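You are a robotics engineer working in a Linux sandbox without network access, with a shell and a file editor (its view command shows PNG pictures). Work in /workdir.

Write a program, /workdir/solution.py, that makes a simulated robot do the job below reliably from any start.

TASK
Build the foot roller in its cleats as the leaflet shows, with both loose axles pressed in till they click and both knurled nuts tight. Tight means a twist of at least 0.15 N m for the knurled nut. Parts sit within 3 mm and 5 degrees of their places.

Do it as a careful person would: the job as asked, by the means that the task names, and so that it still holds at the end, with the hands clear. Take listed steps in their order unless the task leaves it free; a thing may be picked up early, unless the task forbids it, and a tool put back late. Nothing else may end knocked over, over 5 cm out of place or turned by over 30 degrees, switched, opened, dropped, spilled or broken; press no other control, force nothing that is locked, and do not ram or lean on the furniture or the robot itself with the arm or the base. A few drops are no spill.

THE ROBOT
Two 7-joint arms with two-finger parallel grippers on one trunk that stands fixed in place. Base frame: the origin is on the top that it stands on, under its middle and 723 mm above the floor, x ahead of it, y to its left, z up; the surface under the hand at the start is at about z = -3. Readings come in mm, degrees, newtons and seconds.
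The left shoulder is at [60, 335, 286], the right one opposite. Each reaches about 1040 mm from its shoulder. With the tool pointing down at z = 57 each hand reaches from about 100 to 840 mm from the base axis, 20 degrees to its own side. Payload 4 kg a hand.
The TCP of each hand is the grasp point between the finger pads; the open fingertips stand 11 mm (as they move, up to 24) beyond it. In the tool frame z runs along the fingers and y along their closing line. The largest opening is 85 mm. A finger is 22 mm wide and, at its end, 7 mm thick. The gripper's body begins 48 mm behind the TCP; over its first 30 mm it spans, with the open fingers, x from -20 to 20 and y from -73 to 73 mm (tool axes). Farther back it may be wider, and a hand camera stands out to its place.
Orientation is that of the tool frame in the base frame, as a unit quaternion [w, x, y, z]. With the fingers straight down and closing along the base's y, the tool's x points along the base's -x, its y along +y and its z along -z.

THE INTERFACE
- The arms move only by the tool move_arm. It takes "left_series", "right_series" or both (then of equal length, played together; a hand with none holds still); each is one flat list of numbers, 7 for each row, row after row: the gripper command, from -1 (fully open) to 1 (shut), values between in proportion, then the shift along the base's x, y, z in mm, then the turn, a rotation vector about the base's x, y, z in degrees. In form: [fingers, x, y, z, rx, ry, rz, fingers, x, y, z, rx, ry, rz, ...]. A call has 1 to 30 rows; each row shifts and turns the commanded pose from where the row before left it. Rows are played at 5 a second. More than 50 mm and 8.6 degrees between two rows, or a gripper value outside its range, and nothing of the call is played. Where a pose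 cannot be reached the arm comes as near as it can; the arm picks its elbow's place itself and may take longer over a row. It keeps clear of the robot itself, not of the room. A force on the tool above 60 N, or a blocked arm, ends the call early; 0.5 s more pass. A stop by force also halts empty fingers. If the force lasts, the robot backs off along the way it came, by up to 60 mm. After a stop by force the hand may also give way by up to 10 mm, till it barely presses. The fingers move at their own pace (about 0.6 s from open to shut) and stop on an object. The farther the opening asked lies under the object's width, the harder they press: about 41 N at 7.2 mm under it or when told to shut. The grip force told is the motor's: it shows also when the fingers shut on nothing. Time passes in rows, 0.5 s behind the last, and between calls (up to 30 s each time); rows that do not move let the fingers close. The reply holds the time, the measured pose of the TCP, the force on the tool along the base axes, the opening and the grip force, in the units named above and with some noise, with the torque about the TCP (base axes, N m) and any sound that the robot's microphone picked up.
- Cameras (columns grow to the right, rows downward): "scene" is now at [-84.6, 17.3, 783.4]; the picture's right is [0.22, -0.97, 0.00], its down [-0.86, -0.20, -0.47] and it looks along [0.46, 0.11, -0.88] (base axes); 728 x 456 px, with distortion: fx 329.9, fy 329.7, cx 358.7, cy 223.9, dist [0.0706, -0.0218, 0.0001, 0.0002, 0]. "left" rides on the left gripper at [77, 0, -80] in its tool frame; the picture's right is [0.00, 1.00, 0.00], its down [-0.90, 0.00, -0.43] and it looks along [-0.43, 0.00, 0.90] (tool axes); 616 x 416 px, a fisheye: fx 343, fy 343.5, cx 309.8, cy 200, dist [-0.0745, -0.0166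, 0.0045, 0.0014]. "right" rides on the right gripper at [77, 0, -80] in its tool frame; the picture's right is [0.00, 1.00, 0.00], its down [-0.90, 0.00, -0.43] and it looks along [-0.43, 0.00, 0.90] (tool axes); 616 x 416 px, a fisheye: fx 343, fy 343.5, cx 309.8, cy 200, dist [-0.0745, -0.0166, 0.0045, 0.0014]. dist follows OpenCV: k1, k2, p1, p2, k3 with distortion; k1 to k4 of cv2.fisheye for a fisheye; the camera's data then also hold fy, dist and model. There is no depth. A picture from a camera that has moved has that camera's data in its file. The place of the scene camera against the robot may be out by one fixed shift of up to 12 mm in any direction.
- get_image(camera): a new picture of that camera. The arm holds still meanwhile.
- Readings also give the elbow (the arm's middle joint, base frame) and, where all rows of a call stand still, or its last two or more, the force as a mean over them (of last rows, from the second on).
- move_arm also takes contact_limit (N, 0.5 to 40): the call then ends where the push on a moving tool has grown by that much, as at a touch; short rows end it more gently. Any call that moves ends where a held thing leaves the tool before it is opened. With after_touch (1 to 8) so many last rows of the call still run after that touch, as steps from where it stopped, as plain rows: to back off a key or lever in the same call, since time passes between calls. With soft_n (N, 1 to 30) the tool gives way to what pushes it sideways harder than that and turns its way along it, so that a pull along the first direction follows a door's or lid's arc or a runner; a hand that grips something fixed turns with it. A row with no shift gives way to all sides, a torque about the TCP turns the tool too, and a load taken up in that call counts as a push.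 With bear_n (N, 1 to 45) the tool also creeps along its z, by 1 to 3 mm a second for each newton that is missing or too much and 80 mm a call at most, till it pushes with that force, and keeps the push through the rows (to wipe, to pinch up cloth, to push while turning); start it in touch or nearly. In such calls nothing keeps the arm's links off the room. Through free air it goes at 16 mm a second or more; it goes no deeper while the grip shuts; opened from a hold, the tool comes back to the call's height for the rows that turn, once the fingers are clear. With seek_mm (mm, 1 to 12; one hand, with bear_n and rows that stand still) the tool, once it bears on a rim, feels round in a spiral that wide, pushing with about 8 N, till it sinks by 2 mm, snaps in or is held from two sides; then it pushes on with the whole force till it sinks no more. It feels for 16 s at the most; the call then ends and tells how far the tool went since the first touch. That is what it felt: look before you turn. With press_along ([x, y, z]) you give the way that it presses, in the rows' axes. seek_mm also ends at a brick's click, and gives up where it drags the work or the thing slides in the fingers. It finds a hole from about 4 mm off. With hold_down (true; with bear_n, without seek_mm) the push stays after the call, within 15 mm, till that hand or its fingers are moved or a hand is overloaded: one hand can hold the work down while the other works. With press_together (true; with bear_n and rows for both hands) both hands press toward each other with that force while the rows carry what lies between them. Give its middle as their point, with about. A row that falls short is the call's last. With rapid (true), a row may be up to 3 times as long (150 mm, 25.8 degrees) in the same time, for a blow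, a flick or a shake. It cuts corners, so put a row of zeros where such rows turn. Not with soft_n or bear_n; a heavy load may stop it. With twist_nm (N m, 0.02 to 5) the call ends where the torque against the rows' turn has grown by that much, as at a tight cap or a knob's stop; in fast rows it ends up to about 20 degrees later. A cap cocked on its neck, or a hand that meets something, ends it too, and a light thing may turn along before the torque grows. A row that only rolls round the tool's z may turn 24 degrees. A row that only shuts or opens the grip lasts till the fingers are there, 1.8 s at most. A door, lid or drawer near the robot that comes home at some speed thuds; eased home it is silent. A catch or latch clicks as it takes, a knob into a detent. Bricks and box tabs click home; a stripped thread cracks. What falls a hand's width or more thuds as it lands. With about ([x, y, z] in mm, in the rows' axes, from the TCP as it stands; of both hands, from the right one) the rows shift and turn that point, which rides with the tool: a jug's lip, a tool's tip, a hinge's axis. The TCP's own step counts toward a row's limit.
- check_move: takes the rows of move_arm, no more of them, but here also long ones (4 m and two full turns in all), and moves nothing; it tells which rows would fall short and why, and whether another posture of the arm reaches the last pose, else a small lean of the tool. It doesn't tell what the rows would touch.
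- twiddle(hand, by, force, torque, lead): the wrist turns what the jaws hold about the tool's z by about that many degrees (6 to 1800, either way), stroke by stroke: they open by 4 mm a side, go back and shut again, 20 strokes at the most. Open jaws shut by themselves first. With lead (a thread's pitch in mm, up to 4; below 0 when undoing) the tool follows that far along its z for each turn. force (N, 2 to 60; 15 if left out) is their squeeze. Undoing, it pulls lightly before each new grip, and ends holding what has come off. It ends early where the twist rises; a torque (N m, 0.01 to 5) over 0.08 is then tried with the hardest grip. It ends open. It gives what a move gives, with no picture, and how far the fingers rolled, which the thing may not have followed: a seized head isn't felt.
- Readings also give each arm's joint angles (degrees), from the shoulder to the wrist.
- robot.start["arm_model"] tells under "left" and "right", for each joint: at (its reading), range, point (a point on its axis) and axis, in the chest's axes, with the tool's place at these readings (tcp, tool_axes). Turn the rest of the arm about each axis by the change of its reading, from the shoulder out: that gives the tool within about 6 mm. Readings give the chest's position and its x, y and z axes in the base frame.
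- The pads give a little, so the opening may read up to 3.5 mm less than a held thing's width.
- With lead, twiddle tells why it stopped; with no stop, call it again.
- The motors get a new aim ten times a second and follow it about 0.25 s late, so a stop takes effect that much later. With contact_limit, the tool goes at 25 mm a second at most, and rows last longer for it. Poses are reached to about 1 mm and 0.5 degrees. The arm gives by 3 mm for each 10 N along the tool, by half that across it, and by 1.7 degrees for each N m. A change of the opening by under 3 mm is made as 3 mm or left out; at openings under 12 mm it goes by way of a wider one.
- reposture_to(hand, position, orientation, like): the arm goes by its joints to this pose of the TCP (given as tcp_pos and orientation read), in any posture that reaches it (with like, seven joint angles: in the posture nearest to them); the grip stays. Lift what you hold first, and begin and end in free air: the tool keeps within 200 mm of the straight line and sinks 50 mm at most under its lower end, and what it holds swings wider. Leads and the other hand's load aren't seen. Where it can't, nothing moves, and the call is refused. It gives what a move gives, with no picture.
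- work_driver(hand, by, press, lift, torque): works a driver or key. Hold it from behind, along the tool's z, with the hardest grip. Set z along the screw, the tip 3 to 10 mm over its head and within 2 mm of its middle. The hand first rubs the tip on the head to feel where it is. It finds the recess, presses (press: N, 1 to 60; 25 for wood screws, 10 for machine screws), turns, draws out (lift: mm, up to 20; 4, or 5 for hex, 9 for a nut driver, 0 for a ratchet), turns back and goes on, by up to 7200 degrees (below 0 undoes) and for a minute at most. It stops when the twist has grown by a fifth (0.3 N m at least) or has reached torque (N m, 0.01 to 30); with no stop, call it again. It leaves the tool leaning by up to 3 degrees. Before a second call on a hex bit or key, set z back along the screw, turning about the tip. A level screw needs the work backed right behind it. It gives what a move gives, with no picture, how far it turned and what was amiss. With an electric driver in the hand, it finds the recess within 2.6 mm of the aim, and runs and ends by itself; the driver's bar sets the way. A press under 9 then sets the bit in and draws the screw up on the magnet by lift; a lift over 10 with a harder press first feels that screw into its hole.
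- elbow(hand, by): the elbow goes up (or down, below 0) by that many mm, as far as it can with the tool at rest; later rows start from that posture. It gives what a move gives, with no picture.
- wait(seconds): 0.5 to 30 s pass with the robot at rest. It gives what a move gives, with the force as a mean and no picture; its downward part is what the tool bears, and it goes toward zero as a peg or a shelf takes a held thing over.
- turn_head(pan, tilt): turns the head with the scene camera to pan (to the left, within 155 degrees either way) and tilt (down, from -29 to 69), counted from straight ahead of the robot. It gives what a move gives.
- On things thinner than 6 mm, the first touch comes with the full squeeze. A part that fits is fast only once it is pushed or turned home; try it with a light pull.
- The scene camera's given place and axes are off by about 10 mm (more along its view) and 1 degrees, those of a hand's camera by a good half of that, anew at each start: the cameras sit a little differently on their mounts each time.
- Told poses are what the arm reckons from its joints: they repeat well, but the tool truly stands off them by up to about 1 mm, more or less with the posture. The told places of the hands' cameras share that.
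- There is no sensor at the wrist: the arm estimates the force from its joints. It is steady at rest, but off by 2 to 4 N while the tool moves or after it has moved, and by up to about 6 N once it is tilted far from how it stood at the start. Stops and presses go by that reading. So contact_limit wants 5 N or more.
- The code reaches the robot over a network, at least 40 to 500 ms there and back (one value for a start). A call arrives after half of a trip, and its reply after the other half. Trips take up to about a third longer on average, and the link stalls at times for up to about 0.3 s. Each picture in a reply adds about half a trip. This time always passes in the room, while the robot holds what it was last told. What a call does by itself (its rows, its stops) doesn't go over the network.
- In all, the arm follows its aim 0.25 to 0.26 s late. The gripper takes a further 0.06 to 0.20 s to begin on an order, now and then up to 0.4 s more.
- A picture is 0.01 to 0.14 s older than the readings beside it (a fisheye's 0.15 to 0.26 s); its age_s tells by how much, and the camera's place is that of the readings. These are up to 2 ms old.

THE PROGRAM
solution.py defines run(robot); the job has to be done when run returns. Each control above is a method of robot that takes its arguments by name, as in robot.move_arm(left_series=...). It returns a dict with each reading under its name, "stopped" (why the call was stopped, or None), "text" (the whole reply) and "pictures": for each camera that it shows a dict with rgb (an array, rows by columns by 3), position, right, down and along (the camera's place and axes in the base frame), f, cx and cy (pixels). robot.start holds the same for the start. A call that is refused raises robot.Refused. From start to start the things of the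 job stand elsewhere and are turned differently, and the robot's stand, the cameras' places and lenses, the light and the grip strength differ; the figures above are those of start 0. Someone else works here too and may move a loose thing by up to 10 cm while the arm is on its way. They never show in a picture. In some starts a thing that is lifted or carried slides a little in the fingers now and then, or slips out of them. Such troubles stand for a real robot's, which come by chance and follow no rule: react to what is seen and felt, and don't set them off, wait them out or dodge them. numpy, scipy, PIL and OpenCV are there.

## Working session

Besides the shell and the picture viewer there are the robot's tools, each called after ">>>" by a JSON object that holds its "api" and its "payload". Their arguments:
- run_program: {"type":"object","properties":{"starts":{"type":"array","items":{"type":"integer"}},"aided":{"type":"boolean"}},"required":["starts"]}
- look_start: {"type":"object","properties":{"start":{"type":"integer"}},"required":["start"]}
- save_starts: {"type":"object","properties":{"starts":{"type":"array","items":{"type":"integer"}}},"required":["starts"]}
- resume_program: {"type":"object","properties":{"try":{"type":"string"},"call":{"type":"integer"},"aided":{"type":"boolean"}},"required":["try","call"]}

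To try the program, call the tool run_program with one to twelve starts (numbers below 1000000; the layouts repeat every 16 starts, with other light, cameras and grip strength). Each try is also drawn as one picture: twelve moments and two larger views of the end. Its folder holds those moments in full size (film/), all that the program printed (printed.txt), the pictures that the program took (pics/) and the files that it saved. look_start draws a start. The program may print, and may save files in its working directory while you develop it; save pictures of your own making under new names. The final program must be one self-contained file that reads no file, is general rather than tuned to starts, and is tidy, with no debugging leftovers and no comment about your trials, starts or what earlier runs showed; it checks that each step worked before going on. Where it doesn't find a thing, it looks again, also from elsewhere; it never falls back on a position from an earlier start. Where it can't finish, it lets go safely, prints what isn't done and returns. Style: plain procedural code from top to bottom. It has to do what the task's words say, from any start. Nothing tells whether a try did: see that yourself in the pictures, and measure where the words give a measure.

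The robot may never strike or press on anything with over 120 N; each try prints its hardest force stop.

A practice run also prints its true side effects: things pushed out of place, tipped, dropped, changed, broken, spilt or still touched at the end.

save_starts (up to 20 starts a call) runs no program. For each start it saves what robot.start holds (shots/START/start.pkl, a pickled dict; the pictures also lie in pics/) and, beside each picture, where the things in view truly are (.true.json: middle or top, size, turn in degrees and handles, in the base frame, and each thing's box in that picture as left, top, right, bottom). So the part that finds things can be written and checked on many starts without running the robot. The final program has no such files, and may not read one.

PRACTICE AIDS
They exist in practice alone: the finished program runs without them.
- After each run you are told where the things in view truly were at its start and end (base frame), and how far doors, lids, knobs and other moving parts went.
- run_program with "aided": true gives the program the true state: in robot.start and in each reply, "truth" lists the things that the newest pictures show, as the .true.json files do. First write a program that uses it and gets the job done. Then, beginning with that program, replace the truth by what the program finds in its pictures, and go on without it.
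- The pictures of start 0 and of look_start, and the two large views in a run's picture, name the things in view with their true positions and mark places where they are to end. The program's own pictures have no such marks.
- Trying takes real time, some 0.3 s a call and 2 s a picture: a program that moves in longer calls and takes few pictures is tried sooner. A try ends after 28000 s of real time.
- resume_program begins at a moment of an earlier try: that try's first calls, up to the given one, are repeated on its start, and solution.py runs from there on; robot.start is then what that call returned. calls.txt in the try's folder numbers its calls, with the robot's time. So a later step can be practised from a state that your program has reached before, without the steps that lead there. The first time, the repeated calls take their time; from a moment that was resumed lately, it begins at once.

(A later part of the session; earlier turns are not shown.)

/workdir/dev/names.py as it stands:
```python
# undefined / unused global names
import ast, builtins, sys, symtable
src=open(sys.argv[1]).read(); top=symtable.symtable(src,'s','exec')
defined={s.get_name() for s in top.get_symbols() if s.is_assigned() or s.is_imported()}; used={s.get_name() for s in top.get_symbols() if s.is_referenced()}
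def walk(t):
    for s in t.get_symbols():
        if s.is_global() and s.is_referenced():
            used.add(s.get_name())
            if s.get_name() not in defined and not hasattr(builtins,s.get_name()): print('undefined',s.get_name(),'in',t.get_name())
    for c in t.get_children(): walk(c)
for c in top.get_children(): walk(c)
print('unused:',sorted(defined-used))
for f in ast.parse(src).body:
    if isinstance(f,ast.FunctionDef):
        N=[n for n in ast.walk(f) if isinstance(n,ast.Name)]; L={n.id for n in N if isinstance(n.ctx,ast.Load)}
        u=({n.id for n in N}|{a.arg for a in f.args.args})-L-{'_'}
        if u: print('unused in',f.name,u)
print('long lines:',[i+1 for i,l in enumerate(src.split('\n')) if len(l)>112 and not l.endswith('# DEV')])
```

```bash
cd /workdir && cat src/55_* src/60_*
```

```text
# ------------------------------------------------------------------ getting to know the workplace

def find_workplace():
    """Finds the mat and the cleats roughly, with the head's camera. Returns the cleats' middle.

    An arm may hide one end of the mat; the cleats tell how much of it is missing.
    """
    view = make_view(job.now["pictures"]["scene"])
    for pan in (15, 0, 30, -15, 15):
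        job.mat = find_mat(view)
        cleats = None if job.mat is None else find_cleats(view, job.mat)
        if cleats is not None:
            hidden = to_frame(job.mat, cleats)[1] + MAT_MIDDLE[1]
            job.mat.centre += hidden * job.mat.axes[:, 1]
            job.mat.half[1] += abs(hidden)
            job.table = job.mat.centre[2] - MAT_THICKNESS
            job.leaflet = leaflet_space(job.mat, 15)
            job.fixed = [box(job.mat.centre, job.mat.axes, [*job.mat.half, 160])]
            return cleats
        note(job.robot.turn_head(pan=pan, tilt=60))
        view = look("scene")
    raise Trouble("the mat with the cleats is not to be seen")


def view_of_cleats(hand, cleats, turn, pitch, place):
    """A picture of the cleats with the hand so turned and its camera at about this place."""
    yaw = heading(cleats - shoulder(hand)) + 180 + turn
    return look_from(hand, [camera_pose(cleats + about_z(yaw) @ (np.array(place) * [near, near, 1] + up * UP),
                                        yaw, pitch * near)
                            for near in (1, 0.7, 0.4, 0) for up in (0, 25, 50, 90)])


def view_from_above(hand, spot, height=380):
    """A picture down on the ground from about over this spot."""
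    away = unit((spot - shoulder(hand)) * [1, 1, 0])
    return look_from(hand, [camera_pose(spot + aside * away + (height + up) * UP, job.mat.yaw + 180, pitch)
                            for aside in (0, 50, -50, 100, -100, 160, -160) for up in (0, -40, 40)
                            for pitch in (-12, 0, 12)])


def views_of_half(hand, shift=0):
    """Pictures of the hand's half of the mat and of the table round it."""
    job.opening[hand] = FULL_OPENING
    spots = [(130, 70), (-40, 70), (-40, 240), (130, 240), (150, 410), (0, 430)]
    views = [view_from_above(hand, from_frame(job.mat, [x + shift, SIDE[hand] * (y + abs(shift)), 0]))
             for x, y in spots]
    return [view for view in views if view is not None]


def calibrate(hand, cleats):
    """Finds the hand camera's mount, and the base cheek as this arm has it, from the two holes.

    Returns the pictures of this hand's half of the table, which serve for both.
    """
    _DEV.tag = "cal"  # DEV
    stands = [(90, 0, (-30, 150, 255)), (90, 25, (-110, -130, 230)), (90, -20, (-130, 0, 280)),
              (-90, -20, (-130, 0, 280)), (-90, 25, (-110, 130, 230)), (-90, 0, (-30, -150, 255))]
    views = [view_of_cleats(hand, cleats, *stand) for stand in stands[::-SIDE[hand]]]
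    _DEV.tag = "survey"  # DEV
    half = views_of_half(hand)
    for turn in (0, 50, -50, None):
        sights = [(view, base_holes(view, cleats)) for view in views + half if view is not None]
        sights = [sight for sight in sights if sight[1] is not None]
        fit = fit_mount(hand, sights, cleats) if len(sights) >= 4 else None
        if fit is not None: say("   doubt", fit.doubt, [s[0].n for s in sights])  # DEV
        if fit is not None and np.sum(fit.misses < 1) >= 5 and fit.doubt < (2.3 if turn is None else 1.6):
            break
        if turn is None:
            raise Trouble(f"the {hand} camera does not find the holes of the base cheek")
        views += [view_of_cleats(hand, cleats, turn, pitch, place) for _, pitch, place in stands[:3]]
    job.mount[hand] = fit.mount
    job.top[hand] = Record(centre=(fit.near + fit.far) / 2, axes=about_z(heading(fit.far - fit.near)),
                           scale=length(fit.far - fit.near) / (ROW[2] - ROW[1]))
    return half


def agree_on_height(views):
    """Shifts both cameras along their tools till they see the base cheek at the same height."""
    level = np.mean([job.top[hand].centre[2] for hand in SIDE])
    for hand in SIDE:
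        view = next(view for view in views if view.camera == hand)
        job.mount[hand][:3] += (job.top[hand].centre[2] - level) * view.tool.axes[:, 2] @ view.axes
        job.top[hand].centre[2] = level
    return [remounted(view, job.mount[view.camera]) for view in views]


def learn_workplace():
    """Finds the cleats, the mat and all loose parts."""
    cleats = find_workplace()
    views = agree_on_height(calibrate("left", cleats) + calibrate("right", cleats))
    left, right = job.top["left"], job.top["right"]
    job.scale = (left.scale + right.scale) / 2
    thickness = SIZES["cheek"][2] * job.scale
    job.base = make_part("cheek", (left.centre + right.centre - thickness * UP) / 2,
                         left.axes[:, 0] + right.axes[:, 0])
    mat = job.mat = box(from_frame(job.base, MAT_MIDDLE * job.scale), job.base.axes, MAT_SIZE / 2 * job.scale)
    mat.yaw = heading(mat.axes[:, 0])
    job.table = mat.centre[2] - MAT_THICKNESS * job.scale
    job.leaflet = leaflet_space(mat, 3)
    job.fixed = [box(job.base.centre - thickness / 2 * UP, mat.axes, size / 2) for size in CLEATS * job.scale]
    job.fixed.append(job.base)
    job.fixed += [post(from_frame(job.base, [x * job.scale, 0, thickness / 2]), 6, STUD_HEIGHT * job.scale)
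                  for x in ROW[[0, 3]]]
    say("scale", job.scale, "mat", mat.centre, mat.half, "left-right", left.centre - right.centre)  # DEV
    job.parts = find_parts(views, mat.centre, mat.half + 200)


def survey(shift):
    """Finds all loose parts anew, from places that are shifted against the first ones."""
    _DEV.tag = "survey%d" % _DEV.calls  # DEV
    hands = sorted(SIDE, key=job.parked.get)
    views = views_of_half(hands[0], shift) + views_of_half(hands[1], shift)
    job.parts = find_parts(views, job.mat.centre, job.mat.half + 200)


def inspect(part):
    """Looks again, from near by and from all sides, at a part that may not stand upright."""
    hand = min(SIDE, key=lambda hand: length(part.centre - shoulder(hand)))
    job.opening[hand], part.doubtful = FULL_OPENING, False
    _DEV.tag = "near%d" % _DEV.calls  # DEV
    views = [view_from_above(hand, part.centre + job.mat.axes @ [x, y, 0], 220)
             for x, y in ((135, 0), (45, 100), (-30, 0), (45, -100))]
    views = [mark_work(view) for view in views if view is not None]
    seen = round_part_at(views, part.centre)
    if seen is not None and seen.match > 0.3:
        if seen.axes[:, 2] @ part.axes[:, 2] < 0:
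            flip(seen)
        if seen.kind == "nut" and hole_at_top(views, seen):
            flip(seen)
        seen.doubtful = False
        job.parts = others_than(part) + [seen]
    if seen is not None: say("   near", part.kind, part.centre, part.axes[:, 2], part.match, "->", seen.kind, seen.centre, seen.axes[:, 2], seen.match, [view.n for view in views], getattr(seen, "votes", ""))  # DEV


# ------------------------------------------------------------------ planning a grip

def grip_pose(part, axes, offset):
    """The tool's pose that has the part's middle at this offset from the TCP."""
    return Record(centre=part.centre - axes @ offset, axes=axes)


def top_offset(part):
    """Where the middle of an upright part lies in the tool frame when it is held for fitting."""
    return UP * (fingertips(2 * part.half[-2]) - GRIP_DEPTH[part.kind] + part.half[-1])


def has_failed(hand, pose):
    return any(grip.hand == hand and length(grip.pose.centre - pose.centre) < 20
               and length(turn_vector(grip.pose.axes.T @ pose.axes)) < 20 for grip in job.failed)


def make_grip(hand, part, axes, offset, breadth):
    """A grip that is come down on from above. Its room is below 0 if that cannot be."""
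    pose, closing = grip_pose(part, axes, offset), axes[:, 1]
    way_up = unit(UP - closing[2] * closing) * (90 if part.kind == "axle" and tilt_of(part) < 45 else 55)
    grip = Record(hand=hand, part=part, pose=pose, over=shifted(pose, way_up), offset=offset,
                  breadth=breadth, opening=breadth + 14, room=-1.0)
    if reaches(hand, pose) and reaches(hand, grip.over) and not has_failed(hand, pose):
        balls = np.vstack([finger_balls(pose, grip.opening), body_balls(pose)])
        solids = obstacles(part) + fixtures(hand)
        grip.room = min(gap(balls + [*share * way_up, 0], solids) - margin
                        for share, margin in ((0, 0), (0.5, 0), (1, 9)))
    return grip


def top_grip(hands, part):
    """The best grip from which one of the hands can fit the part as it stands, or None."""
    home = tool_axes(job.mat.yaw + 180)
    if part.kind == "cheek":
        choices = [part.axes @ tool_axes(yaw) for yaw in (0, 180)]
    elif tilt_of(part) < 8 and (part.axes[2, 2] > 0 or part.kind not in ONE_WAY_UP):
        choices = [about_z(turn) @ home for turn in range(-180, 180, 15)]
    else:
        return None
    grips = [make_grip(hand, part, axes, top_offset(part), 2 * part.half[-2])
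             for hand in hands for axes in choices]
    return max((grip for grip in grips if grip.room > 1), default=None,
               key=lambda grip: (min(grip.room, 6) - length(turn_vector(grip.pose.axes.T @ home)) / 45
                                 - 3 * job.parked[grip.hand]))


def deepest_grip(hand, part, yaw, pitches, depths, breadth, off_middle):
    """The deepest grip in which the fingertips end less than these depths under the part's middle.

    Of the two pitches and depths, the first are for taking the part, the second for setting it down.
    """
    tips, slants, axes = fingertips(breadth), np.radians(pitches), tool_axes(yaw, pitches[0])
    for ahead in np.arange(tips - 17, tips - 2.5, 1.5):
        for aside in (0, 2, -2, 4, -4) + (6, -6, 8, -8) * (part.kind in OFF_MIDDLE):
            lowest = (tips - ahead) * np.cos(slants) + 11 * np.abs(np.sin(slants)) - aside * np.sin(slants)
            if (lowest < depths).all():
                offset = np.array([aside, 0, ahead]) - off_middle @ axes
                grip = make_grip(hand, part, axes, offset, breadth)
                if grip.room > 1.5:
                    return Record(**vars(grip), then=pitches[1])
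    return None


def ways_to_turn(part, lie):
    """The tool's yaw, its pitch for taking the part and for setting it down, and the breadth gripped.

    Between the two pitches the part turns about the closing line, till its top is at the angle
    lie from upright: 0, 90 or 180.
    """
    if part.kind == "cheek":
        return [(heading(part.axes[:, 0]) + turn, pitch, pitch, 2 * part.half[1])
                for turn in (0, 180) for pitch in range(-40, 41, 10)]
    radius, half = part.half
    axis = part.axes[:, 2]
    yaws = job.mat.yaw + np.arange(0, 360, 30) if tilt_of(part) < 8 else heading(axis) + np.array([0, 180])
    ways = []
    for yaw in yaws:
        for down in [-axis] if part.kind in ONE_WAY_UP else [axis, -axis]:
            along = heading([-down[2], down @ about_z(yaw)[:, 0]])
            for goal in {wrap(lie), wrap(-lie)}:
                ways += [(yaw, pitch, wrap(pitch - along + goal), 2 * radius) for pitch in range(-65, 50, 5)]
        if lie == 90 and tilt_of(part) > 80 and part.kind != "axle":
            ways += [(yaw + 90, pitch, pitch, 2 * half) for pitch in range(-60, 50, 15)]
    return [way for way in ways if -66 < way[2] < 48]


def turning_grips(hand, part, lie):
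    """Grips by which the hand can put the part down with this lie, easiest first."""
    ways = ways_to_turn(part, lie)
    ways.sort(key=lambda way: max(abs(way[1]), abs(way[2])) + abs(wrap(way[0] - 180)) / 30)
    for along in OFF_MIDDLE.get(part.kind, sorted({0, round(8 * part.axes[2, 2])}, key=abs)):
        off_middle = along * part.axes[:, 0 if part.kind == "cheek" else 2]
        point = part.centre + off_middle
        ground = ground_level(point + 15 * ring(UP, 8)).min()
        depths = (point[2] - ground - 0.5, part.half[0 if lie == 90 else -1] - 0.5)
        for yaw, pitch, then, breadth in ways:
            if reaches(hand, Record(centre=point + 12 * UP, axes=tool_axes(yaw, pitch))):
                grip = deepest_grip(hand, part, yaw, (pitch, then), depths, breadth, off_middle)
                if grip is not None:
                    yield grip


def free_spots(part, lie):
    """Places on the mat with room round them, those on the part's way to the cleats first.

    An axle stands only in a socket.
    """
    others = others_than(part)
    if part.kind == "axle" and lie == 0:
        return [socket.centre - socket.half[1] * UP for socket in job.sockets
                if clear_of(others, socket.centre, 3)]
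    deep, wide = job.mat.half - max(40, part.half[1] + 5)
    spots = from_frame(job.mat, grid(np.arange(-deep, deep, 30), np.arange(-wide, wide, 30))).reshape(-1, 3)
    room = np.min([distance(solid, spots + 8 * UP) for solid in job.fixed + job.sockets + others], axis=0)
    cost = length(spots - part.centre) + 0.8 * length(spots - job.base.centre) - 6 * np.minimum(room, 70)
    return [spots[i] for i in np.argsort(cost) if room[i] > 34]


def serves(hand, spot):
    """Whether the hand can come straight down on a part that stands at this spot."""
    return all(reaches(hand, Record(centre=spot + up * UP, axes=tool_axes(job.mat.yaw + 180)))
               for up in (25, 120))


def landings(grip, spots, lie):
    """Grips at which the part can be let go again on these spots, those with the least swing first."""
    held = in_hand(grip.pose, grip.part)
    start = posture(grip.hand, grip.pose)
    for spot in spots:
        options = []
        for yaw in job.mat.yaw + np.arange(0, 360, 30):
            axes = tool_axes(yaw, grip.then)
            put = carried(Record(centre=spot, axes=axes), held)
            put.centre = spot + UP * put.half[0 if lie == 90 else -1]
            joints = posture(grip.hand, grip_pose(put, axes, grip.offset))
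            if joints is not None:
                options.append((np.abs(joints - start) @ [1, 1, 1, 1, 1, 1, 0.5], axes, put))
        beside = [solid for solid in obstacles(grip.part)[2:] if distance(solid, spot) > 1]
        for _, axes, put in sorted(options, key=lambda option: option[0]):
            release = make_grip(grip.hand, put, axes, grip.offset, grip.breadth)
            if release.room > 0 and gap(part_balls(put), beside) > 9:
                yield release
                if lie != 90 and put.kind != "cheek":
                    break


def shifts(part, lie, hands):
    """Grips and landings that put the part down with this lie, within reach of one of the hands."""
    spots = free_spots(part, lie)
    for hand in sorted(SIDE, key=lambda hand: length(part.centre - shoulder(hand))):
        shared = list(islice((spot for spot in spots if serves(hand, spot)
                              and any(serves(taker, spot) for taker in hands)), 40))
        for grip in islice(turning_grips(hand, part, lie), 4):
            for release in islice(landings(grip, shared, lie), 15 if lie == 90 else 6):
                yield grip, release


def plan_shift(part, hands, below=270):
    """A grip and a landing that leave the part standing ready for one of the hands, or None.

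    If need be the part first goes on its side, or a nut on its head, where it can be turned further.
    """
    for lie in range(0, min(below, {"cheek": 90, "nut": 270}.get(part.kind, 180)), 90):
        for grip, release in shifts(part, lie, SIDE if lie else hands):
            if plan_shift(release.part, hands, lie) if lie else top_grip(hands, release.part):
                return grip, release
    return None


# ------------------------------------------------------------------ taking a part

def look_closely(grip):
    """Goes to just above the grip. Returns its part as the hand's camera has it from there."""
    part = grip.part
    if width(grip.hand) > grip.opening + 3:
        set_fingers(grip.hand, grip.opening)
    travel(grip.hand, grip.over)
    set_fingers(grip.hand, grip.opening)
    _DEV.tag = "hover " + part.kind  # DEV
    view = mark_work(look(grip.hand))
    if np.mean(in_the_open(view, outline(view, part)[0])) < (0.2 if part.kind in OFF_MIDDLE else 0.5):
        say("   blind", part.kind)  # DEV
        return part
    seen = fit_part(part, [view], (6, 4, 3, 2, 1.5))
    say("   hover", grip.hand, part.kind, seen.centre, "moved", seen.centre - part.centre, "match", seen.match, "grow", getattr(seen, "grow", 0), "grip", heading(grip.pose.axes[:, 0]), angle_between(grip.pose.axes[:, 0], UP) - 90, grip.offset, grip.room)  # DEV
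    if seen.match < 0.25:
        raise Trouble(f"the {part.kind} is not where it was")
    if part.kind == "nut" and part.axes[2, 2] > 0.99 and hole_at_top([view], seen):
        flip(seen)
    return seen


def feel(hand, goal, step, slack):
    """Feels the way to the goal. Returns how far short of it something is met.

    A touch more than slack short of the goal may be an error of the arm's estimate, and is tried again.
    """
    way = unit(goal.centre - job.aim[hand].centre)
    for _ in range(2):
        stopped = move(hand, goal, step, contact_limit=8.5)
        short = (goal.centre - tool(hand).centre) @ way if stopped else 0.0
        if short < slack or "left the tool" in stopped:
            break
    return short


def take(grip):
    """Grips the part and lifts it. False if a close look shows that it lies the other way round."""
    hand, part = grip.hand, grip.part
    job.failed.append(grip)
    seen = look_closely(grip)
    if seen.axes[:, 2] @ part.axes[:, 2] < 0:
        flip(part)
        return False
    turn = about_z(turn_vector(seen.axes @ part.axes.T)[2] if part.kind == "cheek" or tilt_of(part) > 8 else 0)
    pose = Record(centre=seen.centre + turn @ (grip.pose.centre - part.centre), axes=turn @ grip.pose.axes)
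    way_up = unit(grip.over.centre - grip.pose.centre)
    go(hand, shifted(pose, grip.over.centre - grip.pose.centre - 20 * way_up))
    short = feel(hand, pose, 45, 2.5)
    if short:
        go(hand, shifted(pose, (short + 1.5) * way_up))
    if short > 2.5 or abs(set_fingers(hand, 0) - grip.breadth) > 4.5:
        set_fingers(hand, grip.opening)
        go(hand, shifted(pose, grip.over.centre - grip.pose.centre))
        raise Trouble(f"the fingers did not get the {part.kind}")
    held = in_hand(tool(hand), seen)
    say("   held", held.centre, "width", width(hand), grip.breadth, job.now[hand + "_wrist_force"], job.now[hand + "_finger_force"])  # DEV
    held.centre[1] = 0
    held.source = Record(hand=hand, part=seen, pose=job.aim[hand], over=shifted(job.aim[hand], 55 * UP),
                         offset=grip.offset, breadth=grip.breadth, then=angle_between(pose.axes[:, 0], UP) - 90)
    job.held[hand] = held
    job.parts = others_than(part)
    job.failed.pop()
    go(hand, held.source.over)
    return True


def holds(hand):
    return job.held[hand] is not None and width(hand) > 1.2 * job.held[hand].half.min()


def lower(hand, goal, step=4.0, slack=np.inf):
    """Feels the way down to the goal with a part. Returns how far above it something is met."""
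    short = feel(hand, goal, step, slack)
    if not holds(hand):
        raise Trouble("the part has slipped out of the fingers")
    return short


def seek(hand, reach):
    """Feels round this far for the hole under the held axle, and lets the axle sink into it."""
    press(hand, 10, 4, seek_mm=reach, press_along=[0, 0, -1])


def let_go(hand, z):
    """Opens the fingers and draws them straight up to the height z."""
    if job.opening[hand] == 0:
        set_fingers(hand, width(hand) + 14)
    job.held[hand] = None
    go(hand, at_height(job.aim[hand], z))


def set_down(release):
    """Sets what the hand holds down, on the ground or into its socket, and lets go of it."""
    hand, held = release.hand, job.held[release.hand]
    job.failed.append(release)
    travel(hand, release.over)
    job.failed.pop()
    upright = tilt_of(carried(release.pose, held)) < 8
    short = lower(hand, shifted(release.pose, 0.7 * UP), slack=8)
    for reach in (5, 10):
        if held.kind == "axle" and upright and short > 15:
            seek(hand, reach)
            short = tool(hand).centre[2] - release.pose.centre[2]
            say("   socket", tool(hand).centre - release.pose.centre)  # DEV
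    part = settled(carried(tool(hand), held))
    job.parts.append(part)
    let_go(hand, release.over.centre[2])
    rise(hand, part.centre[2] + part.half[-1] * upright + 45)


def fetch(kind, hands):
    """Gets a part of this kind into one of the hands, held from above. Returns that hand."""
    for _ in range(12):
        parts = sorted((part for part in job.parts if part.kind == kind),
                       key=lambda part: length(part.centre - job.base.centre))
        grip = next(filter(None, (top_grip(hands, part) for part in parts)), None)
        doubtful = [part for part in (parts if grip is None else [grip.part]) if part.doubtful]
        for part in doubtful:
            inspect(part)
        if doubtful:
            continue
        if grip is not None:
            if take(grip):
                return grip.hand
            continue
        grip, release = next(filter(None, (plan_shift(part, hands) for part in parts)), (None, None))
        if grip is not None:
            say("   shift", kind, "tilt", tilt_of(grip.part), "to", release.pose.centre, grip.then)  # DEV
            if take(grip):
                set_down(release)
        elif job.failed:
            job.failed.clear()
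        else:
            break
    raise Trouble(f"no {kind} is to be had")
```

```bash
cd /workdir && cat src/70_*; cat dev/build.sh dev/final.sh
```

```text
# ------------------------------------------------------------------ fitting a part

def in_place(step):
    """The step's part, in its place."""
    height = step.level + (SIZES[step.kind][-1] + SIZES["cheek"][2]) / 2
    part = make_part(step.kind, from_frame(job.base, np.array([step.place, 0, height]) * job.scale))
    part.axes = job.base.axes
    return part


def seat(hand, step, offset):
    """The tool's pose when the step's part, held at this offset, is in its place as this arm has it.

    The fingers close across the row of axles. For a nut the wrist is wound back, and the
    pose's "stroke" tells how far it has room to roll from there.
    """
    top = job.top[hand]
    middle = from_frame(top, np.array([step.place, 0, step.level + SIZES[step.kind][-1] / 2]) * job.scale)
    yaws = [heading(top.axes[:, 0]) + 180]
    if step.kind == "nut":
        tried = heading(middle - shoulder(hand)) + 180 + np.linspace(STROKE, -STROKE, 25) / 2
        free = [reaches(hand, Record(centre=middle + offset[2] * UP, axes=tool_axes(yaw))) for yaw in tried]
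        yaws = tried[largest_patch(np.array(free))] if any(free) else yaws
    axes = tool_axes(yaws[0])
    return Record(centre=middle - axes @ offset, axes=axes, stroke=yaws[0] - yaws[-1])


def lead_in(step):
    """How far above its place the step's part is when it first can meet the work."""
    return (HOLE_DEPTH if step.kind == "axle" else STUD_HEIGHT - step.level) * job.scale


def above(step, home):
    """The pose from which the step's part is lowered onto the work."""
    return shifted(home, (lead_in(step) + 16) * UP)


def lift_off(hand, step, home):
    """Draws the held part straight up off the work, and holds it above the pose home."""
    go(hand, at_height(job.aim[hand], above(step, home).centre[2]))
    go(hand, above(step, home))


def hands_for(step):
    """The hands that can fit the step's part."""
    hands = []
    for hand in SIDE:
        home = seat(hand, step, top_offset(make_part(step.kind, job.base.centre)))
        poses = [shifted(home, up * UP) for up in (max(lead_in(step) - 90, 0), lead_in(step) + 30)]
        if all(reaches(hand, pose) for pose in poses) and (step.kind != "nut" or home.stroke > 130):
            hands.append(hand)
    return hands


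def press_axle(hand, step, home):
    """Pushes the axle slowly into its hole till it clicks. If it does not, the hand feels for the hole.

    The push aims well under the seat, since the arm gives and the axle may slide up to the palm.
    """
    job.heard = ""
    for reach in (0, 5, 10):
        lower(hand, shifted(home, 2 * UP), 3)
        full(hand, home)  # DEV
        if reach:
            seek(hand, reach)
            full(hand, home)  # DEV
        move(hand, at_height(job.aim[hand], home.centre[2] - 46), 2, contact_limit=40)
        full(hand, home)  # DEV
        if "snap" in job.heard or "click" in job.heard:
            return
        lift_off(hand, step, home)
    raise Trouble("the axle did not click in")


def slide_on(hand, step, home):
    """Slides a roller or the cheek down the axles, to its place or till the palm is near their ends.

    A part that lands on an axle's end has shifted in the fingers, and is offered again a little aside.
    """
    end = (STUD_HEIGHT if step.kind == "grooved" else AXLE_HEIGHT) * job.scale
    lowest = max(job.top[hand].centre[2] + end - PALM + 5, home.centre[2] - 5)
    threaded = home.centre[2] + end - step.level * job.scale - 6
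    for aside in ((0, 0), (3, 0), (-3, 0), (0, 3), (0, -3), (6, 0), (-6, 0), (9, 0), (-9, 0)):
        goal = shifted(home, home.axes[:, :2] @ aside)
        if any(aside):
            lift_off(hand, step, goal)
        lower(hand, at_height(goal, lowest))
        full(hand, home)  # DEV
        if tool(hand).centre[2] < threaded:
            return
    raise Trouble(f"the {step.kind} does not go down")


def roll(hand, angle, sink=0.0, **options):
    """Rolls the hand clockwise while it sinks by so much. Returns how far it got."""
    start, count = job.aim[hand], int(abs(angle) / 24.01) + 1
    way = np.array([0, 0, -sink, 0, 0, -angle])
    if play(hand, [way / count] * count, **options):
        job.aim[hand] = tool(hand)
        rolled = heading(start.axes[:, 0]) - heading(tool(hand).axes[:, 0])
        return angle / 2 + wrap(rolled - angle / 2)
    job.aim[hand] = turned(shifted(start, way[:3]), -angle)
    return angle


def twist(hand):
    return job.now[hand + "_torque"][2]


def tighten(hand, opening):
    """Twists the nut on by small steps with the hardest grip, then opens. Returns the twist that it bore.

    The steps also make good what the hand has undone as it swung back from a stop.
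    """
    set_fingers(hand, 0)
    twists = [twist(hand)]
    while len(twists) < 28 and twists[-1] - min(twists) < 3 * TIGHT:
        roll(hand, 1)
        twists.append(twist(hand))
    set_fingers(hand, opening)
    say("      twists", np.round(100 * np.array(twists)).astype(int), "idle", twist(hand), "borne", max(twists) - twist(hand))  # DEV
    return max(twists) - twist(hand)


def start_nut(hand, step, home):
    """Lowers the nut onto its stud's thread, and moves home to there. Returns how far it has yet to go.

    A nut that lands on the stud's end is offered again a little aside. For that it is only
    eased off, never lifted, since the work might come with it.
    """
    middle, height = home.centre, lower(hand, home, 2, slack=lead_in(step) + 5)
    full(hand, home)  # DEV
    for aside in (*2 * ring(UP, 6), *4 * ring(UP, 12), 0):
        if height < lead_in(step) + 0.3:
            break
        move(hand, shifted(home, (height + 1.5) * UP), 3)
        home.centre = middle + aside
        move(hand, shifted(home, (height + 1.5) * UP), 3)
        height = min(lower(hand, home, 2), height)
        full(hand, home)  # DEV
    job.held[hand] = None
    return min(height, lead_in(step))


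def screw_nut(hand, step, home):
    """Runs the nut down its stud, stroke by stroke with a grip of about 40 N, and tightens it.

    A nut that binds within its first turns is cocked: that stroke is undone. It runs stiffly
    before it is home, so at first twice the twist is asked for.
    """
    height = start_nut(hand, step, home)
    knurls, squeeze = width(hand), np.clip(290 / job.now[hand + "_finger_force"], 3.5, 9)
    lead = home.stroke / 360 * THREAD_PITCH
    advance, enough = 0.0, 2 * TIGHT
    for stroke in range(int(20 / lead)):
        angle = roll(hand, home.stroke, lead + (0.3 if stroke else 1.3), twist_nm=0.55)
        say("   stroke", angle, advance, "real", round(time.time() - _DEV.t)); full(hand, home)  # DEV
        binds = angle != home.stroke
        if binds and advance < 2:
            roll(hand, -angle)
            continue
        advance += angle / 360 * THREAD_PITCH
        if binds or advance > height + 0.7:
            if tighten(hand, knurls + 11) > enough:
                return
            enough = max(enough - 0.06, TIGHT)
        else:
            set_fingers(hand, knurls + 11)
        roll(hand, -angle)
        move(hand, shifted(home, max(height - advance, 0) * UP))
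        if set_fingers(hand, knurls - squeeze) < knurls - 2.5 and job.now[hand + "_finger_force"] < 4:
            raise Trouble("the nut has fallen off its stud")
    set_fingers(hand, knurls + 11)
    job.faults.append("a nut is not tight")


def tick_off(step):
    job.fixed.append(in_place(step))
    job.steps.remove(step)


def bring(step):
    """Brings the step's part to above its place. Returns the hand, and its pose when the part is home."""
    hand = fetch(step.kind, hands_for(step))
    home = seat(hand, step, job.held[hand].centre)
    travel(hand, above(step, home))
    return hand, home


def grip_on_stud(step):
    """Grips a nut that has fallen onto its stud. Returns the hand, and its pose when the nut is home."""
    hand, nut, step.on_stud = hands_for(step)[0], in_place(step), False
    home, breadth = seat(hand, step, top_offset(nut)), 2 * nut.half[0]
    over = shifted(home, 60 * UP)
    travel(hand, over)
    set_fingers(hand, breadth + 14)
    if feel(hand, shifted(home, 7 * UP), 45, 2.5) > 2.5 or abs(set_fingers(hand, 0) - breadth) > 4.5:
        let_go(hand, over.centre[2])
        raise Trouble("the fingers did not get the nut")
    job.held[hand] = in_hand(home, nut)
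    return hand, home


def do_step(step):
    hand, home = grip_on_stud(step) if step.on_stud else bring(step)
    checkpoint("over")  # DEV
    fit = {"axle": press_axle, "nut": screw_nut}.get(step.kind, slide_on)
    if step.kind == "nut" and _DEV.conf.get("no_screw"): fit = lambda *a: (lower(hand, home, 2), full(hand, home))  # DEV
    fit = mischief(fit)  # DEV
    clear = job.top[hand].centre[2] + STUD_HEIGHT + 55
    try:
        fit(hand, step, home)
    except Trouble:
        if holds(hand):
            lift_off(hand, step, home)
        else:
            let_go(hand, clear)
        raise
    tick_off(step)
    let_go(hand, clear)


# ------------------------------------------------------------------ after a mishap

def put_back(hand):
    """Sets what the hand holds down where it came from or, if there is no way there, on a free spot."""
    if not holds(hand):
        job.held[hand] = None
        return
    source = job.held[hand].source
    lie = 90 if tilt_of(source.part) > 45 else 0
    for release in chain([source], islice(landings(source, free_spots(source.part, lie), lie), 0, 60, 5)):
        if holds(hand) and gets_to(hand, release.over):
            return set_down(release)
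    raise Trouble(f"the {source.part.kind} could not be put back")


def is_there(part):
    """Whether a look from the side, with nothing else in line, shows this part on the work."""
    poses = []
    for far, pitch in ((220, 25), (220, 10), (290, 25), (290, 10)):
        for yaw in job.mat.yaw + np.array([90, -90, 70, -70, 110, -110]):
            sight = about_z(yaw) @ about_y(27)[:, 0]
            if clear_of(job.parts + job.sockets, part.centre + np.outer(range(-far, 400, 10), sight), 15).all():
                poses.append(camera_pose(part.centre - far * sight, yaw, pitch))
    for hand in sorted(SIDE, key=job.parked.get):
        _DEV.tag = "side " + part.kind  # DEV
        view = look_from(hand, poses)
        if view is not None:
            probes = part.centre + 6 * UP + np.outer([-0.65, 0.65], part.half[-2] * view.axes[:, 0])
            say("   side", part.kind, sample(view.warmth, project(view, probes)), project(view, probes).ravel())  # DEV
            return (sample(view.warmth, project(view, probes)) > 0.2).all()
    return False


def look_on_work():
    """Finds out whether a missing part has fallen into its place.

    A roller or the cheek is then done with, an axle is taken from there again, and a nut is turned there.
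    """
    kind = job.steps[0].kind
    steps = [step for step in job.steps if step.kind == kind]
    missing = count_of(kind, job.parts) < len(steps)
    step = next((step for step in steps[:2] if missing and is_there(in_place(step))), None)
    if step is None:
        return
    if kind == "axle":
        job.parts.append(make_part(kind, in_place(step).centre + 2 * UP))
    elif kind == "nut":
        step.on_stud = True
    else:
        tick_off(step)


def recover(attempt):
    """After a mishap: puts back what is still held, and looks for all loose parts again."""
    for hand in SIDE:
        put_back(hand)
    survey((0, 50, -50)[attempt % 3])
    look_on_work()


def leaflet_steps():
    """What goes where, in the leaflet's order; levels count from the base cheek's top."""
    inner, outer = ROW[[2, 1]], ROW[[3, 0]]
    stack = 4 * SIZES["fluted"][1]
    plan = [("axle", place, -HOLE_DEPTH) for place in inner]
    plan += [("fluted", place, layer * stack / 4) for layer in range(4) for place in inner]
    plan += [("grooved", place, layer * stack / 3) for layer in range(3) for place in outer]
    plan += [("cheek", 0, stack)] + [("nut", place, stack + SIZES["cheek"][2]) for place in outer]
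    return [Record(kind=kind, place=place, level=level, on_stud=False) for kind, place, level in plan]


def build():
    """Works through the steps. After a mishap it looks round again and takes the step anew."""
    while job.steps:
        checkpoint("step")  # DEV
        job.failed = []
        for attempt in range(ATTEMPTS):
            try:
                if attempt:
                    recover(attempt - 1)
                do_step(job.steps[0])
                break
            except (Trouble, job.robot.Refused) as trouble:
                print(f"Mishap: {trouble}")
                say("TROUBLE", trouble)  # DEV
                checkpoint("trouble")  # DEV
                if attempt == ATTEMPTS - 1 or not job.steps:
                    return


def withdraw():
    """Puts back what is still held, and takes both hands away from the work."""
    for hand in sorted(SIDE, key=job.parked.get):
        for action in (put_back, park):
            try:
                action(hand)
            except (Trouble, job.robot.Refused) as trouble:
                print(f"Mishap: {trouble}")


def run(robot):
    vars(job).clear()
    robot = Counted(robot)  # DEV
    job.robot, job.now = robot, robot.start
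    job.aim = {hand: tool(hand) for hand in SIDE}
    job.opening = dict.fromkeys(SIDE, FULL_OPENING)
    job.held, job.parked = dict.fromkeys(SIDE), dict.fromkeys(SIDE, False)
    job.mount, job.top, job.parts, job.sockets, job.faults = {}, {}, [], [], []
    job.steps, job.heard, job.red_limit = leaflet_steps(), "", 0.04
    if resumed(): return build(), withdraw(), say("DONE", len(job.steps), "left")  # DEV
    try:
        learn_workplace()
    except (Trouble, robot.Refused) as trouble:
        print(f"Nothing is built: {trouble}")
        return
    build()
    withdraw()
    say("DONE", len(job.steps), "left, real", round(time.time() - _DEV.t))  # DEV
    if job.steps:
        job.faults.append("still to be fitted: " + ", ".join(step.kind for step in job.steps))
    print("Not done: " + "; ".join(job.faults) if job.faults else "The foot roller is built.")
#!/bin/bash
# development build with logging
cd /workdir
(cat src/10_head.py; echo "_CONF = $(cat dev/conf.json)  # DEV"; cat dev/devtools.py $(ls src/[2-9]*.py) $1) > solution.py; python3 -m py_compile solution.py
#!/bin/bash
# the clean build
cd /workdir
cat src/[1-9]*.py | grep -v "# DEV$" > ${1:-solution.py}; python3 -m py_compile ${1:-solution.py}; python3 dev/names.py ${1:-solution.py}; wc -l ${1:-solution.py}
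```

>>> {"api": "save_starts", "payload": {"starts": [90,92,93]}}

```text
shots/90: start.pkl, pics/000_scene.true.json, pics/000_right.true.json, pics/000_left.true.json
shots/92: start.pkl, pics/000_scene.true.json, pics/000_right.true.json, pics/000_left.true.json
shots/93: start.pkl, pics/000_scene.true.json, pics/000_right.true.json, pics/000_left.true.json
```

```bash
cd /workdir && ls runs/044_start90 runs/044_start90/film; cat runs/044_start90/printed.txt; wc -l runs/044_start90/calls.txt; cut -c1-220 runs/044_start90/calls.txt | sed -n 85,200p
```

```text
runs/044_start90:
calls.txt
film
film.png
pics
printed.txt
solution.py

runs/044_start90/film:
00_0s.png
01_37s.png
02_73s.png
03_115s.png
04_162s.png
05_266s.png
06_333s.png
07_472s.png
08_670s.png
09_844s.png
10_997s.png
11_1131s.png
Mishap: the axle did not click in
Mishap: the fingers did not get the axle
Mishap: the fingers did not get the axle
Mishap: the fingers did not get the axle
Mishap: the fingers did not get the axle
Mishap: the fingers did not get the axle
Mishap: the fingers did not get the axle
Mishap: the fingers did not get the axle
Mishap: the fingers did not get the axle
Not done: still to be fitted: axle, fluted, fluted, fluted, fluted, fluted, fluted, fluted, fluted, grooved, grooved, grooved, grooved, grooved, grooved, cheek, nut, nut
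552 runs/044_start90/calls.txt
85 162.0 s get_image
86 177.4 s move_arm
87 181.1 s reposture_to
88 182.5 s move_arm
89 182.8 s get_image
90 184.5 s move_arm
91 188.1 s move_arm
92 189.9 s move_arm
93 191.6 s move_arm
94 196.0 s reposture_to
95 199.0 s reposture_to
96 200.4 s move_arm
97 203.8 s move_arm
98 204.9 s move_arm
99 205.9 s move_arm
100 207.5 s move_arm
101 225.0 s move_arm
102 226.1 s move_arm
103 229.5 s move_arm
104 230.7 s move_arm
105 231.7 s move_arm
106 232.7 s move_arm
107 234.4 s move_arm
108 251.9 s move_arm
109 253.0 s move_arm
110 256.5 s move_arm
111 257.5 s move_arm
112 258.6 s move_arm
113 259.7 s move_arm
114 260.8 s move_arm
115 261.8 s move_arm
116 265.8 s reposture_to
117 268.5 s reposture_to
118 269.6 s move_arm
119 271.8 s move_arm
120 273.2 s move_arm
121 282.2 s move_arm
122 283.8 s move_arm
123 285.2 s move_arm
124 286.8 s move_arm
125 290.0 s reposture_to
126 291.6 s move_arm
127 292.1 s get_image
128 294.4 s move_arm
129 295.5 s move_arm
130 295.9 s get_image
131 298.2 s reposture_to
132 299.3 s move_arm
133 299.7 s get_image
134 302.7 s move_arm
135 304.6 s move_arm
136 305.0 s get_image
137 309.0 s reposture_to
138 310.1 s move_arm
139 310.4 s get_image
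140 312.7 s move_arm
141 313.7 s move_arm
142 314.1 s get_image
143 317.4 s reposture_to
144 319.4 s reposture_to
145 323.5 s reposture_to
146 324.8 s reposture_to
147 325.9 s move_arm
148 326.3 s get_image
149 328.6 s move_arm
150 329.6 s move_arm
151 329.9 s get_image
152 333.3 s reposture_to
153 334.4 s move_arm
154 334.8 s get_image
155 337.1 s move_arm
156 338.1 s move_arm
157 338.6 s get_image
158 340.8 s move_arm
159 341.9 s move_arm
160 342.3 s get_image
161 344.6 s move_arm
162 345.8 s move_arm
163 346.2 s get_image
164 358.7 s move_arm
165 362.6 s reposture_to
166 365.4 s reposture_to
167 366.6 s move_arm
168 367.1 s get_image
169 368.8 s move_arm
170 372.4 s move_arm
171 374.1 s move_arm
172 375.9 s move_arm
173 382.3 s reposture_to
174 383.5 s reposture_to
175 386.1 s reposture_to
176 388.8 s move_arm
177 391.9 s move_arm
178 393.4 s move_arm
179 395.3 s move_arm
180 403.5 s reposture_to
181 404.9 s move_arm
182 405.3 s get_image
183 406.9 s move_arm
184 409.3 s move_arm
185 411.1 s move_arm
186 413.1 s move_arm
187 414.8 s move_arm
188 420.5 s reposture_to
189 422.7 s reposture_to
190 424.3 s move_arm
191 424.8 s get_image
192 427.1 s move_arm
193 428.1 s move_arm
194 428.5 s get_image
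195 431.9 s reposture_to
196 433.0 s move_arm
197 433.4 s get_image
198 435.7 s move_arm
199 436.8 s move_arm
200 437.2 s get_image
```

View /workdir/runs/044_start90/film.png

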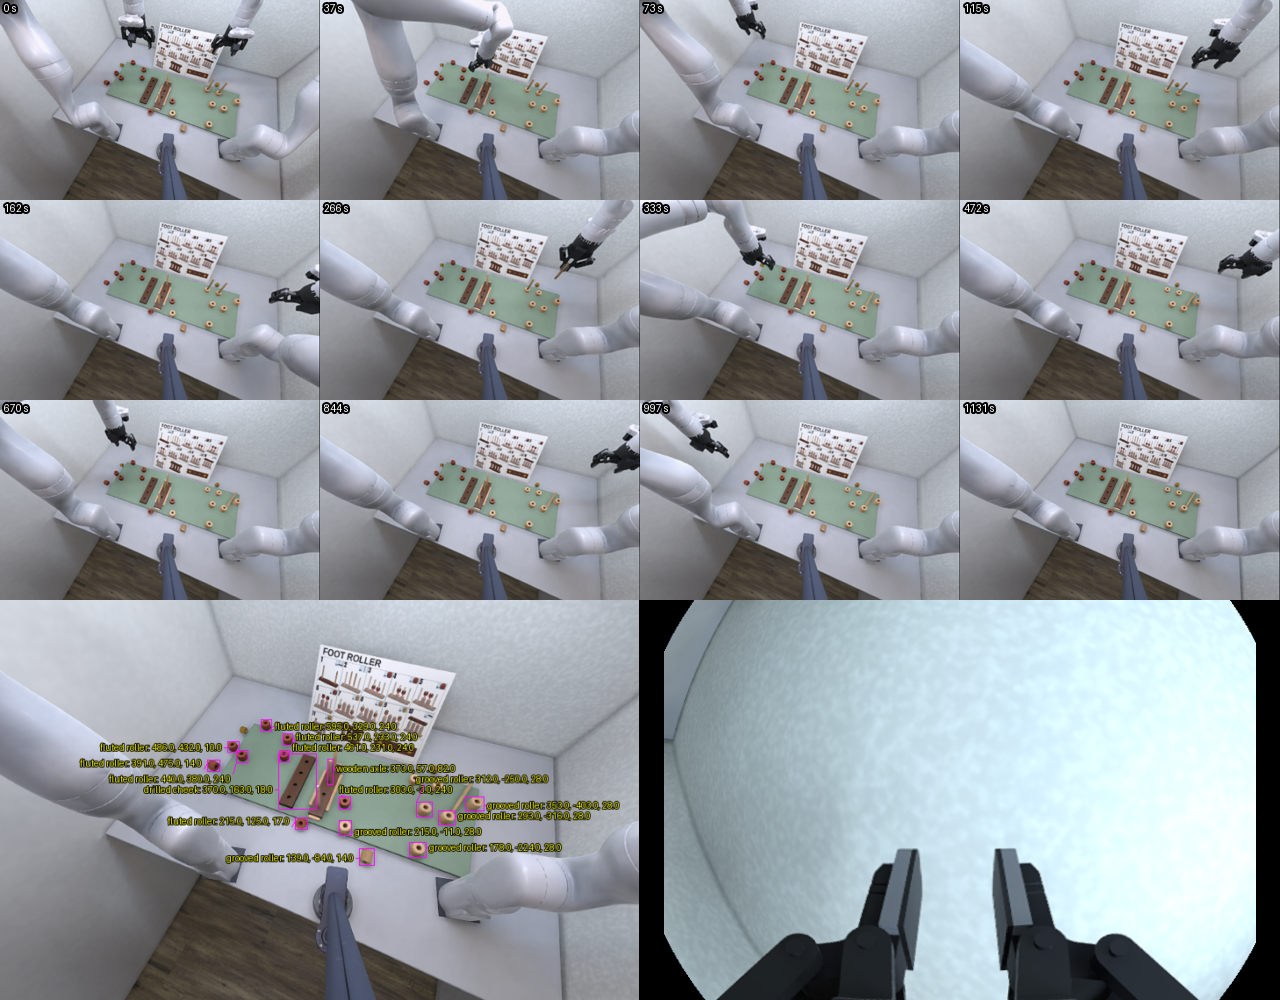

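```bash
cd /workdir && ls runs/044_start90/pics | grep png | tr '\n' ' '; cut -c1-220 runs/044_start90/calls.txt | sed -n 70,88p; cat dev/devtools.py; ls dev; cat dev/x_axle.py
```

```text
000_left.png 000_right.png 000_scene.png 007_left.png 011_left.png 016_left.png 022_left.png 027_left.png 031_left.png 035_left.png 038_left.png 042_left.png 046_left.png 049_left.png 053_left.png 064_right.png 068_right.png 073_right.png 079_right.png 084_right.png 087_right.png 091_right.png 095_right.png 098_right.png 102_right.png 105_right.png 109_right.png 114_right.png 158_right.png 161_right.png 165_right.png 168_right.png 171_right.png 174_right.png 181_left.png 184_left.png 188_left.png 191_left.png 194_left.png 197_left.png 203_left.png 219_left.png 228_left.png 232_left.png 235_left.png 238_left.png 241_left.png 244_left.png 251_right.png 254_right.png 257_right.png 260_right.png 264_right.png 267_right.png 277_left.png 287_left.png 290_left.png 293_left.png 296_left.png 299_left.png 302_left.png 309_right.png 312_right.png 315_right.png 318_right.png 321_right.png 324_right.png 329_right.png 337_right.png 340_right.png 343_right.png 347_right.png 350_right.png 353_right.png 359_left.png 362_left.png 365_left.png 369_left.png 372_left.png 375_left.png 383_right.png 391_right.png 394_right.png 397_right.png 400_right.png 404_right.png 407_right.png 413_left.png 416_left.png 419_left.png 422_left.png 425_left.png 428_left.png 437_right.png 445_right.png 448_right.png 451_right.png 454_right.png 458_right.png 461_right.png 467_left.png 470_left.png 473_left.png 476_left.png 479_left.png 482_left.png 491_right.png 499_right.png 502_right.png 505_right.png 508_right.png 512_right.png 515_right.png 521_left.png 524_left.png 527_left.png 530_left.png 533_left.png 536_left.png 545_right.png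 553_right.png 556_right.png 559_right.png 562_right.png 565_right.png 568_right.png 575_left.png 578_left.png 581_left.png 584_left.png 587_left.png 590_left.png 599_right.png 70 141.4 s get_image
71 143.6 s move_arm
72 144.7 s move_arm
73 145.2 s get_image
74 147.6 s reposture_to
75 148.6 s move_arm
76 149.0 s get_image
77 152.0 s reposture_to
78 153.1 s move_arm
79 153.4 s get_image
80 156.8 s reposture_to
81 157.9 s move_arm
82 158.2 s get_image
83 160.5 s reposture_to
84 161.6 s move_arm
85 162.0 s get_image
86 177.4 s move_arm
87 181.1 s reposture_to
88 182.5 s move_arm
import pickle, time, os, json  # DEV
_DEV = Record(n=0, calls=0, t=time.time(), conf={}, done=0)  # DEV
class Counted:  # DEV
    def __init__(self, robot): self._r = robot  # DEV
    def __getattr__(self, name):  # DEV
        f = getattr(self._r, name)  # DEV
        if name in ("start", "Refused"): return f  # DEV
        def call(**k):  # DEV
            r = f(**k); _DEV.calls += 1; _DEV.truth = r.get("truth")  # DEV
            h = k.get("hand") or ("left" if "left_series" in k else "right")  # DEV
            print(_DEV.calls, r.get("clock"), "real", round(time.time() - _DEV.t), name, {a: b for a, b in k.items() if not isinstance(b, list)}, h, *[r.get(h + x) for x in ("_tcp_pos", "_wrist_force", "_torque", "_grip_width", "_joint angles")], r.get("stopped"), file=open("trace.txt", "a"))  # DEV
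            return r  # DEV
        return call  # DEV
def state(): return {k: x for k, x in vars(job).items() if k not in ("robot", "now", "views")}  # DEV
def log(r):  # DEV
    extra = {k: v for k, v in r.items() if not k.startswith(("left_", "right_", "chest", "head", "stopped in")) and "joints allow" not in k and k not in ("text", "clock", "pictures", "truth") and v}  # DEV
    if extra: say("      !", {k: v.split("; the commanded")[0].replace("the force on the tool changed by as much as was asked", "touch") if isinstance(v, str) else v for k, v in extra.items()})  # DEV
def keep(v):  # DEV
    _DEV.n += 1; v.n = _DEV.n  # DEV
    pickle.dump({k: x for k, x in vars(v).items() if k in ("centre", "axes", "camera", "opening", "tool", "n")} | {"tag": getattr(_DEV, "tag", ""), "clock": job.now["clock"], "truth": _DEV.truth, "job": state()}, open(f"v{_DEV.n:03d}.pkl", "wb"))  # DEV
def say(*a):  # DEV
    with np.printoptions(precision=2, suppress=True, linewidth=200): print(f"[{job.now['clock']:.0f} c{_DEV.calls} v{_DEV.n}]", *[round(float(x), 2) if isinstance(x, (float, np.floating)) else x for x in a], file=open('log.txt', 'a'))  # DEV
def full(hand, home):  # DEV
    say("   at", tool(hand).centre - home.centre, "F", job.now[hand + "_wrist_force"], "T", job.now[hand + "_torque"], "w", width(hand), "g", job.now[hand + "_finger_force"], "j7", joints_of(hand)[6])  # DEV
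    print(_DEV.calls, job.now["text"], file=open("texts.txt", "a"))  # DEV
def checkpoint(name):  # DEV
    pickle.dump(state(), open(f"c{_DEV.calls}.pkl", "wb"))  # DEV
    if name == "step":  # DEV
        say("STEP", 19 - len(job.steps), job.steps[0].kind, job.steps[0].place, job.steps[0].level, "real", round(time.time() - _DEV.t))  # DEV
        _DEV.done += 1  # DEV
        if _DEV.done >= _DEV.conf.get("steps", 99): del job.steps[1:]  # DEV
def resumed():  # DEV
    _DEV.conf = conf = _CONF; job.failed = []  # DEV
    if "choices" in conf: conf["mischief"] = conf["choices"][int(os.getcwd().split("start")[-1].split("/")[0]) % len(conf["choices"]) if "start" in os.getcwd() else int(job.now["pictures"]["scene"]["rgb"].sum()) % len(conf["choices"])]; say("CHOICE", os.getcwd(), conf["mischief"])  # DEV
    if job.now["clock"] < 1: return False  # DEV
    saved = pickle.load(open("/workdir/runs/" + conf["state"], "rb")); _DEV.calls = conf.get("call") or int(conf["state"].split("/c")[-1][:-4])  # DEV
    vars(job).update(saved.get("job", saved)); note(job.robot.wait(seconds=0.5))  # DEV
    job.mount = {h: np.r_[m, np.zeros(5)][:11] for h, m in job.mount.items()}  # DEV
    for s in job.steps: s.on_stud = getattr(s, "on_stud", False)  # DEV
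    if conf.get("exec"): exec(open("/workdir/dev/" + conf["exec"]).read(), globals())  # DEV
    return True  # DEV
def mischief(fit):  # DEV
    n = str(19 - len(job.steps)); what = _DEV.conf.get("mischief", {}).pop(n, None)  # DEV
    if what is None: return fit  # DEV
    def drop(hand, step, home):  # DEV
        say("   MISCHIEF", what)  # DEV
        goal = shifted(home, home.axes[:, :2] @ what[1:]); goal.stroke = home.stroke; go(hand, above(step, goal))  # DEV
        if what[0] == "aim": return fit(hand, step, goal)  # DEV
        set_fingers(hand, width(hand) + 10); job.held[hand] = None; raise Trouble("let fall for a test")  # DEV
    return drop  # DEV
base0.py
brief.sh
build.sh
case.py
clean.py
conf.json
devtools.py
drops.py
ed.py
fake.py
final.sh
final_035.py
final_042.py
geo.py
kin0.py
l.sh
lab.py
mkparts.py
mont.py
names.py
nuts.py
parts
run_collect.py
seen.py
show.sh
sights.pkl
slides.py
slips.py
src_019
src_020
src_021
src_022b
src_026
src_032
src_042
t_axle.py
t_axle2.py
t_c41.py
t_flip.py
t_holes.py
t_hover.py
t_joint.py
t_learn.py
t_margin.py
t_mc.py
t_none.py
t_nut2.py
t_nut3.py
t_nut4.py
t_nut5.py
t_nut6.py
t_plan.py
t_resurvey.py
t_seen.py
t_size.py
t_work.py
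tw.py
x1.py
x2.py
x_axle.py
x_end.py
x_nut.py
x_ref.py
x_seek.py
hand=[h for h in SIDE if job.held[h] is not None][0]; step=job.steps[0]; job.aim={h:tool(h) for h in SIDE}; home=seat(hand,step,job.held[hand].centre)
print(tool(hand).centre-home.centre)
home.centre[:2]=tool(hand).centre[:2]+_CONF.get('off',[0,0]); go(hand,above(step,home))
try: press_axle(hand,step,home); let_go(hand,home.centre[2]+110)
except Trouble as t: print('TROUBLE',t)
print(open('log.txt').read())
job.steps.clear(); withdraw=lambda: None
```

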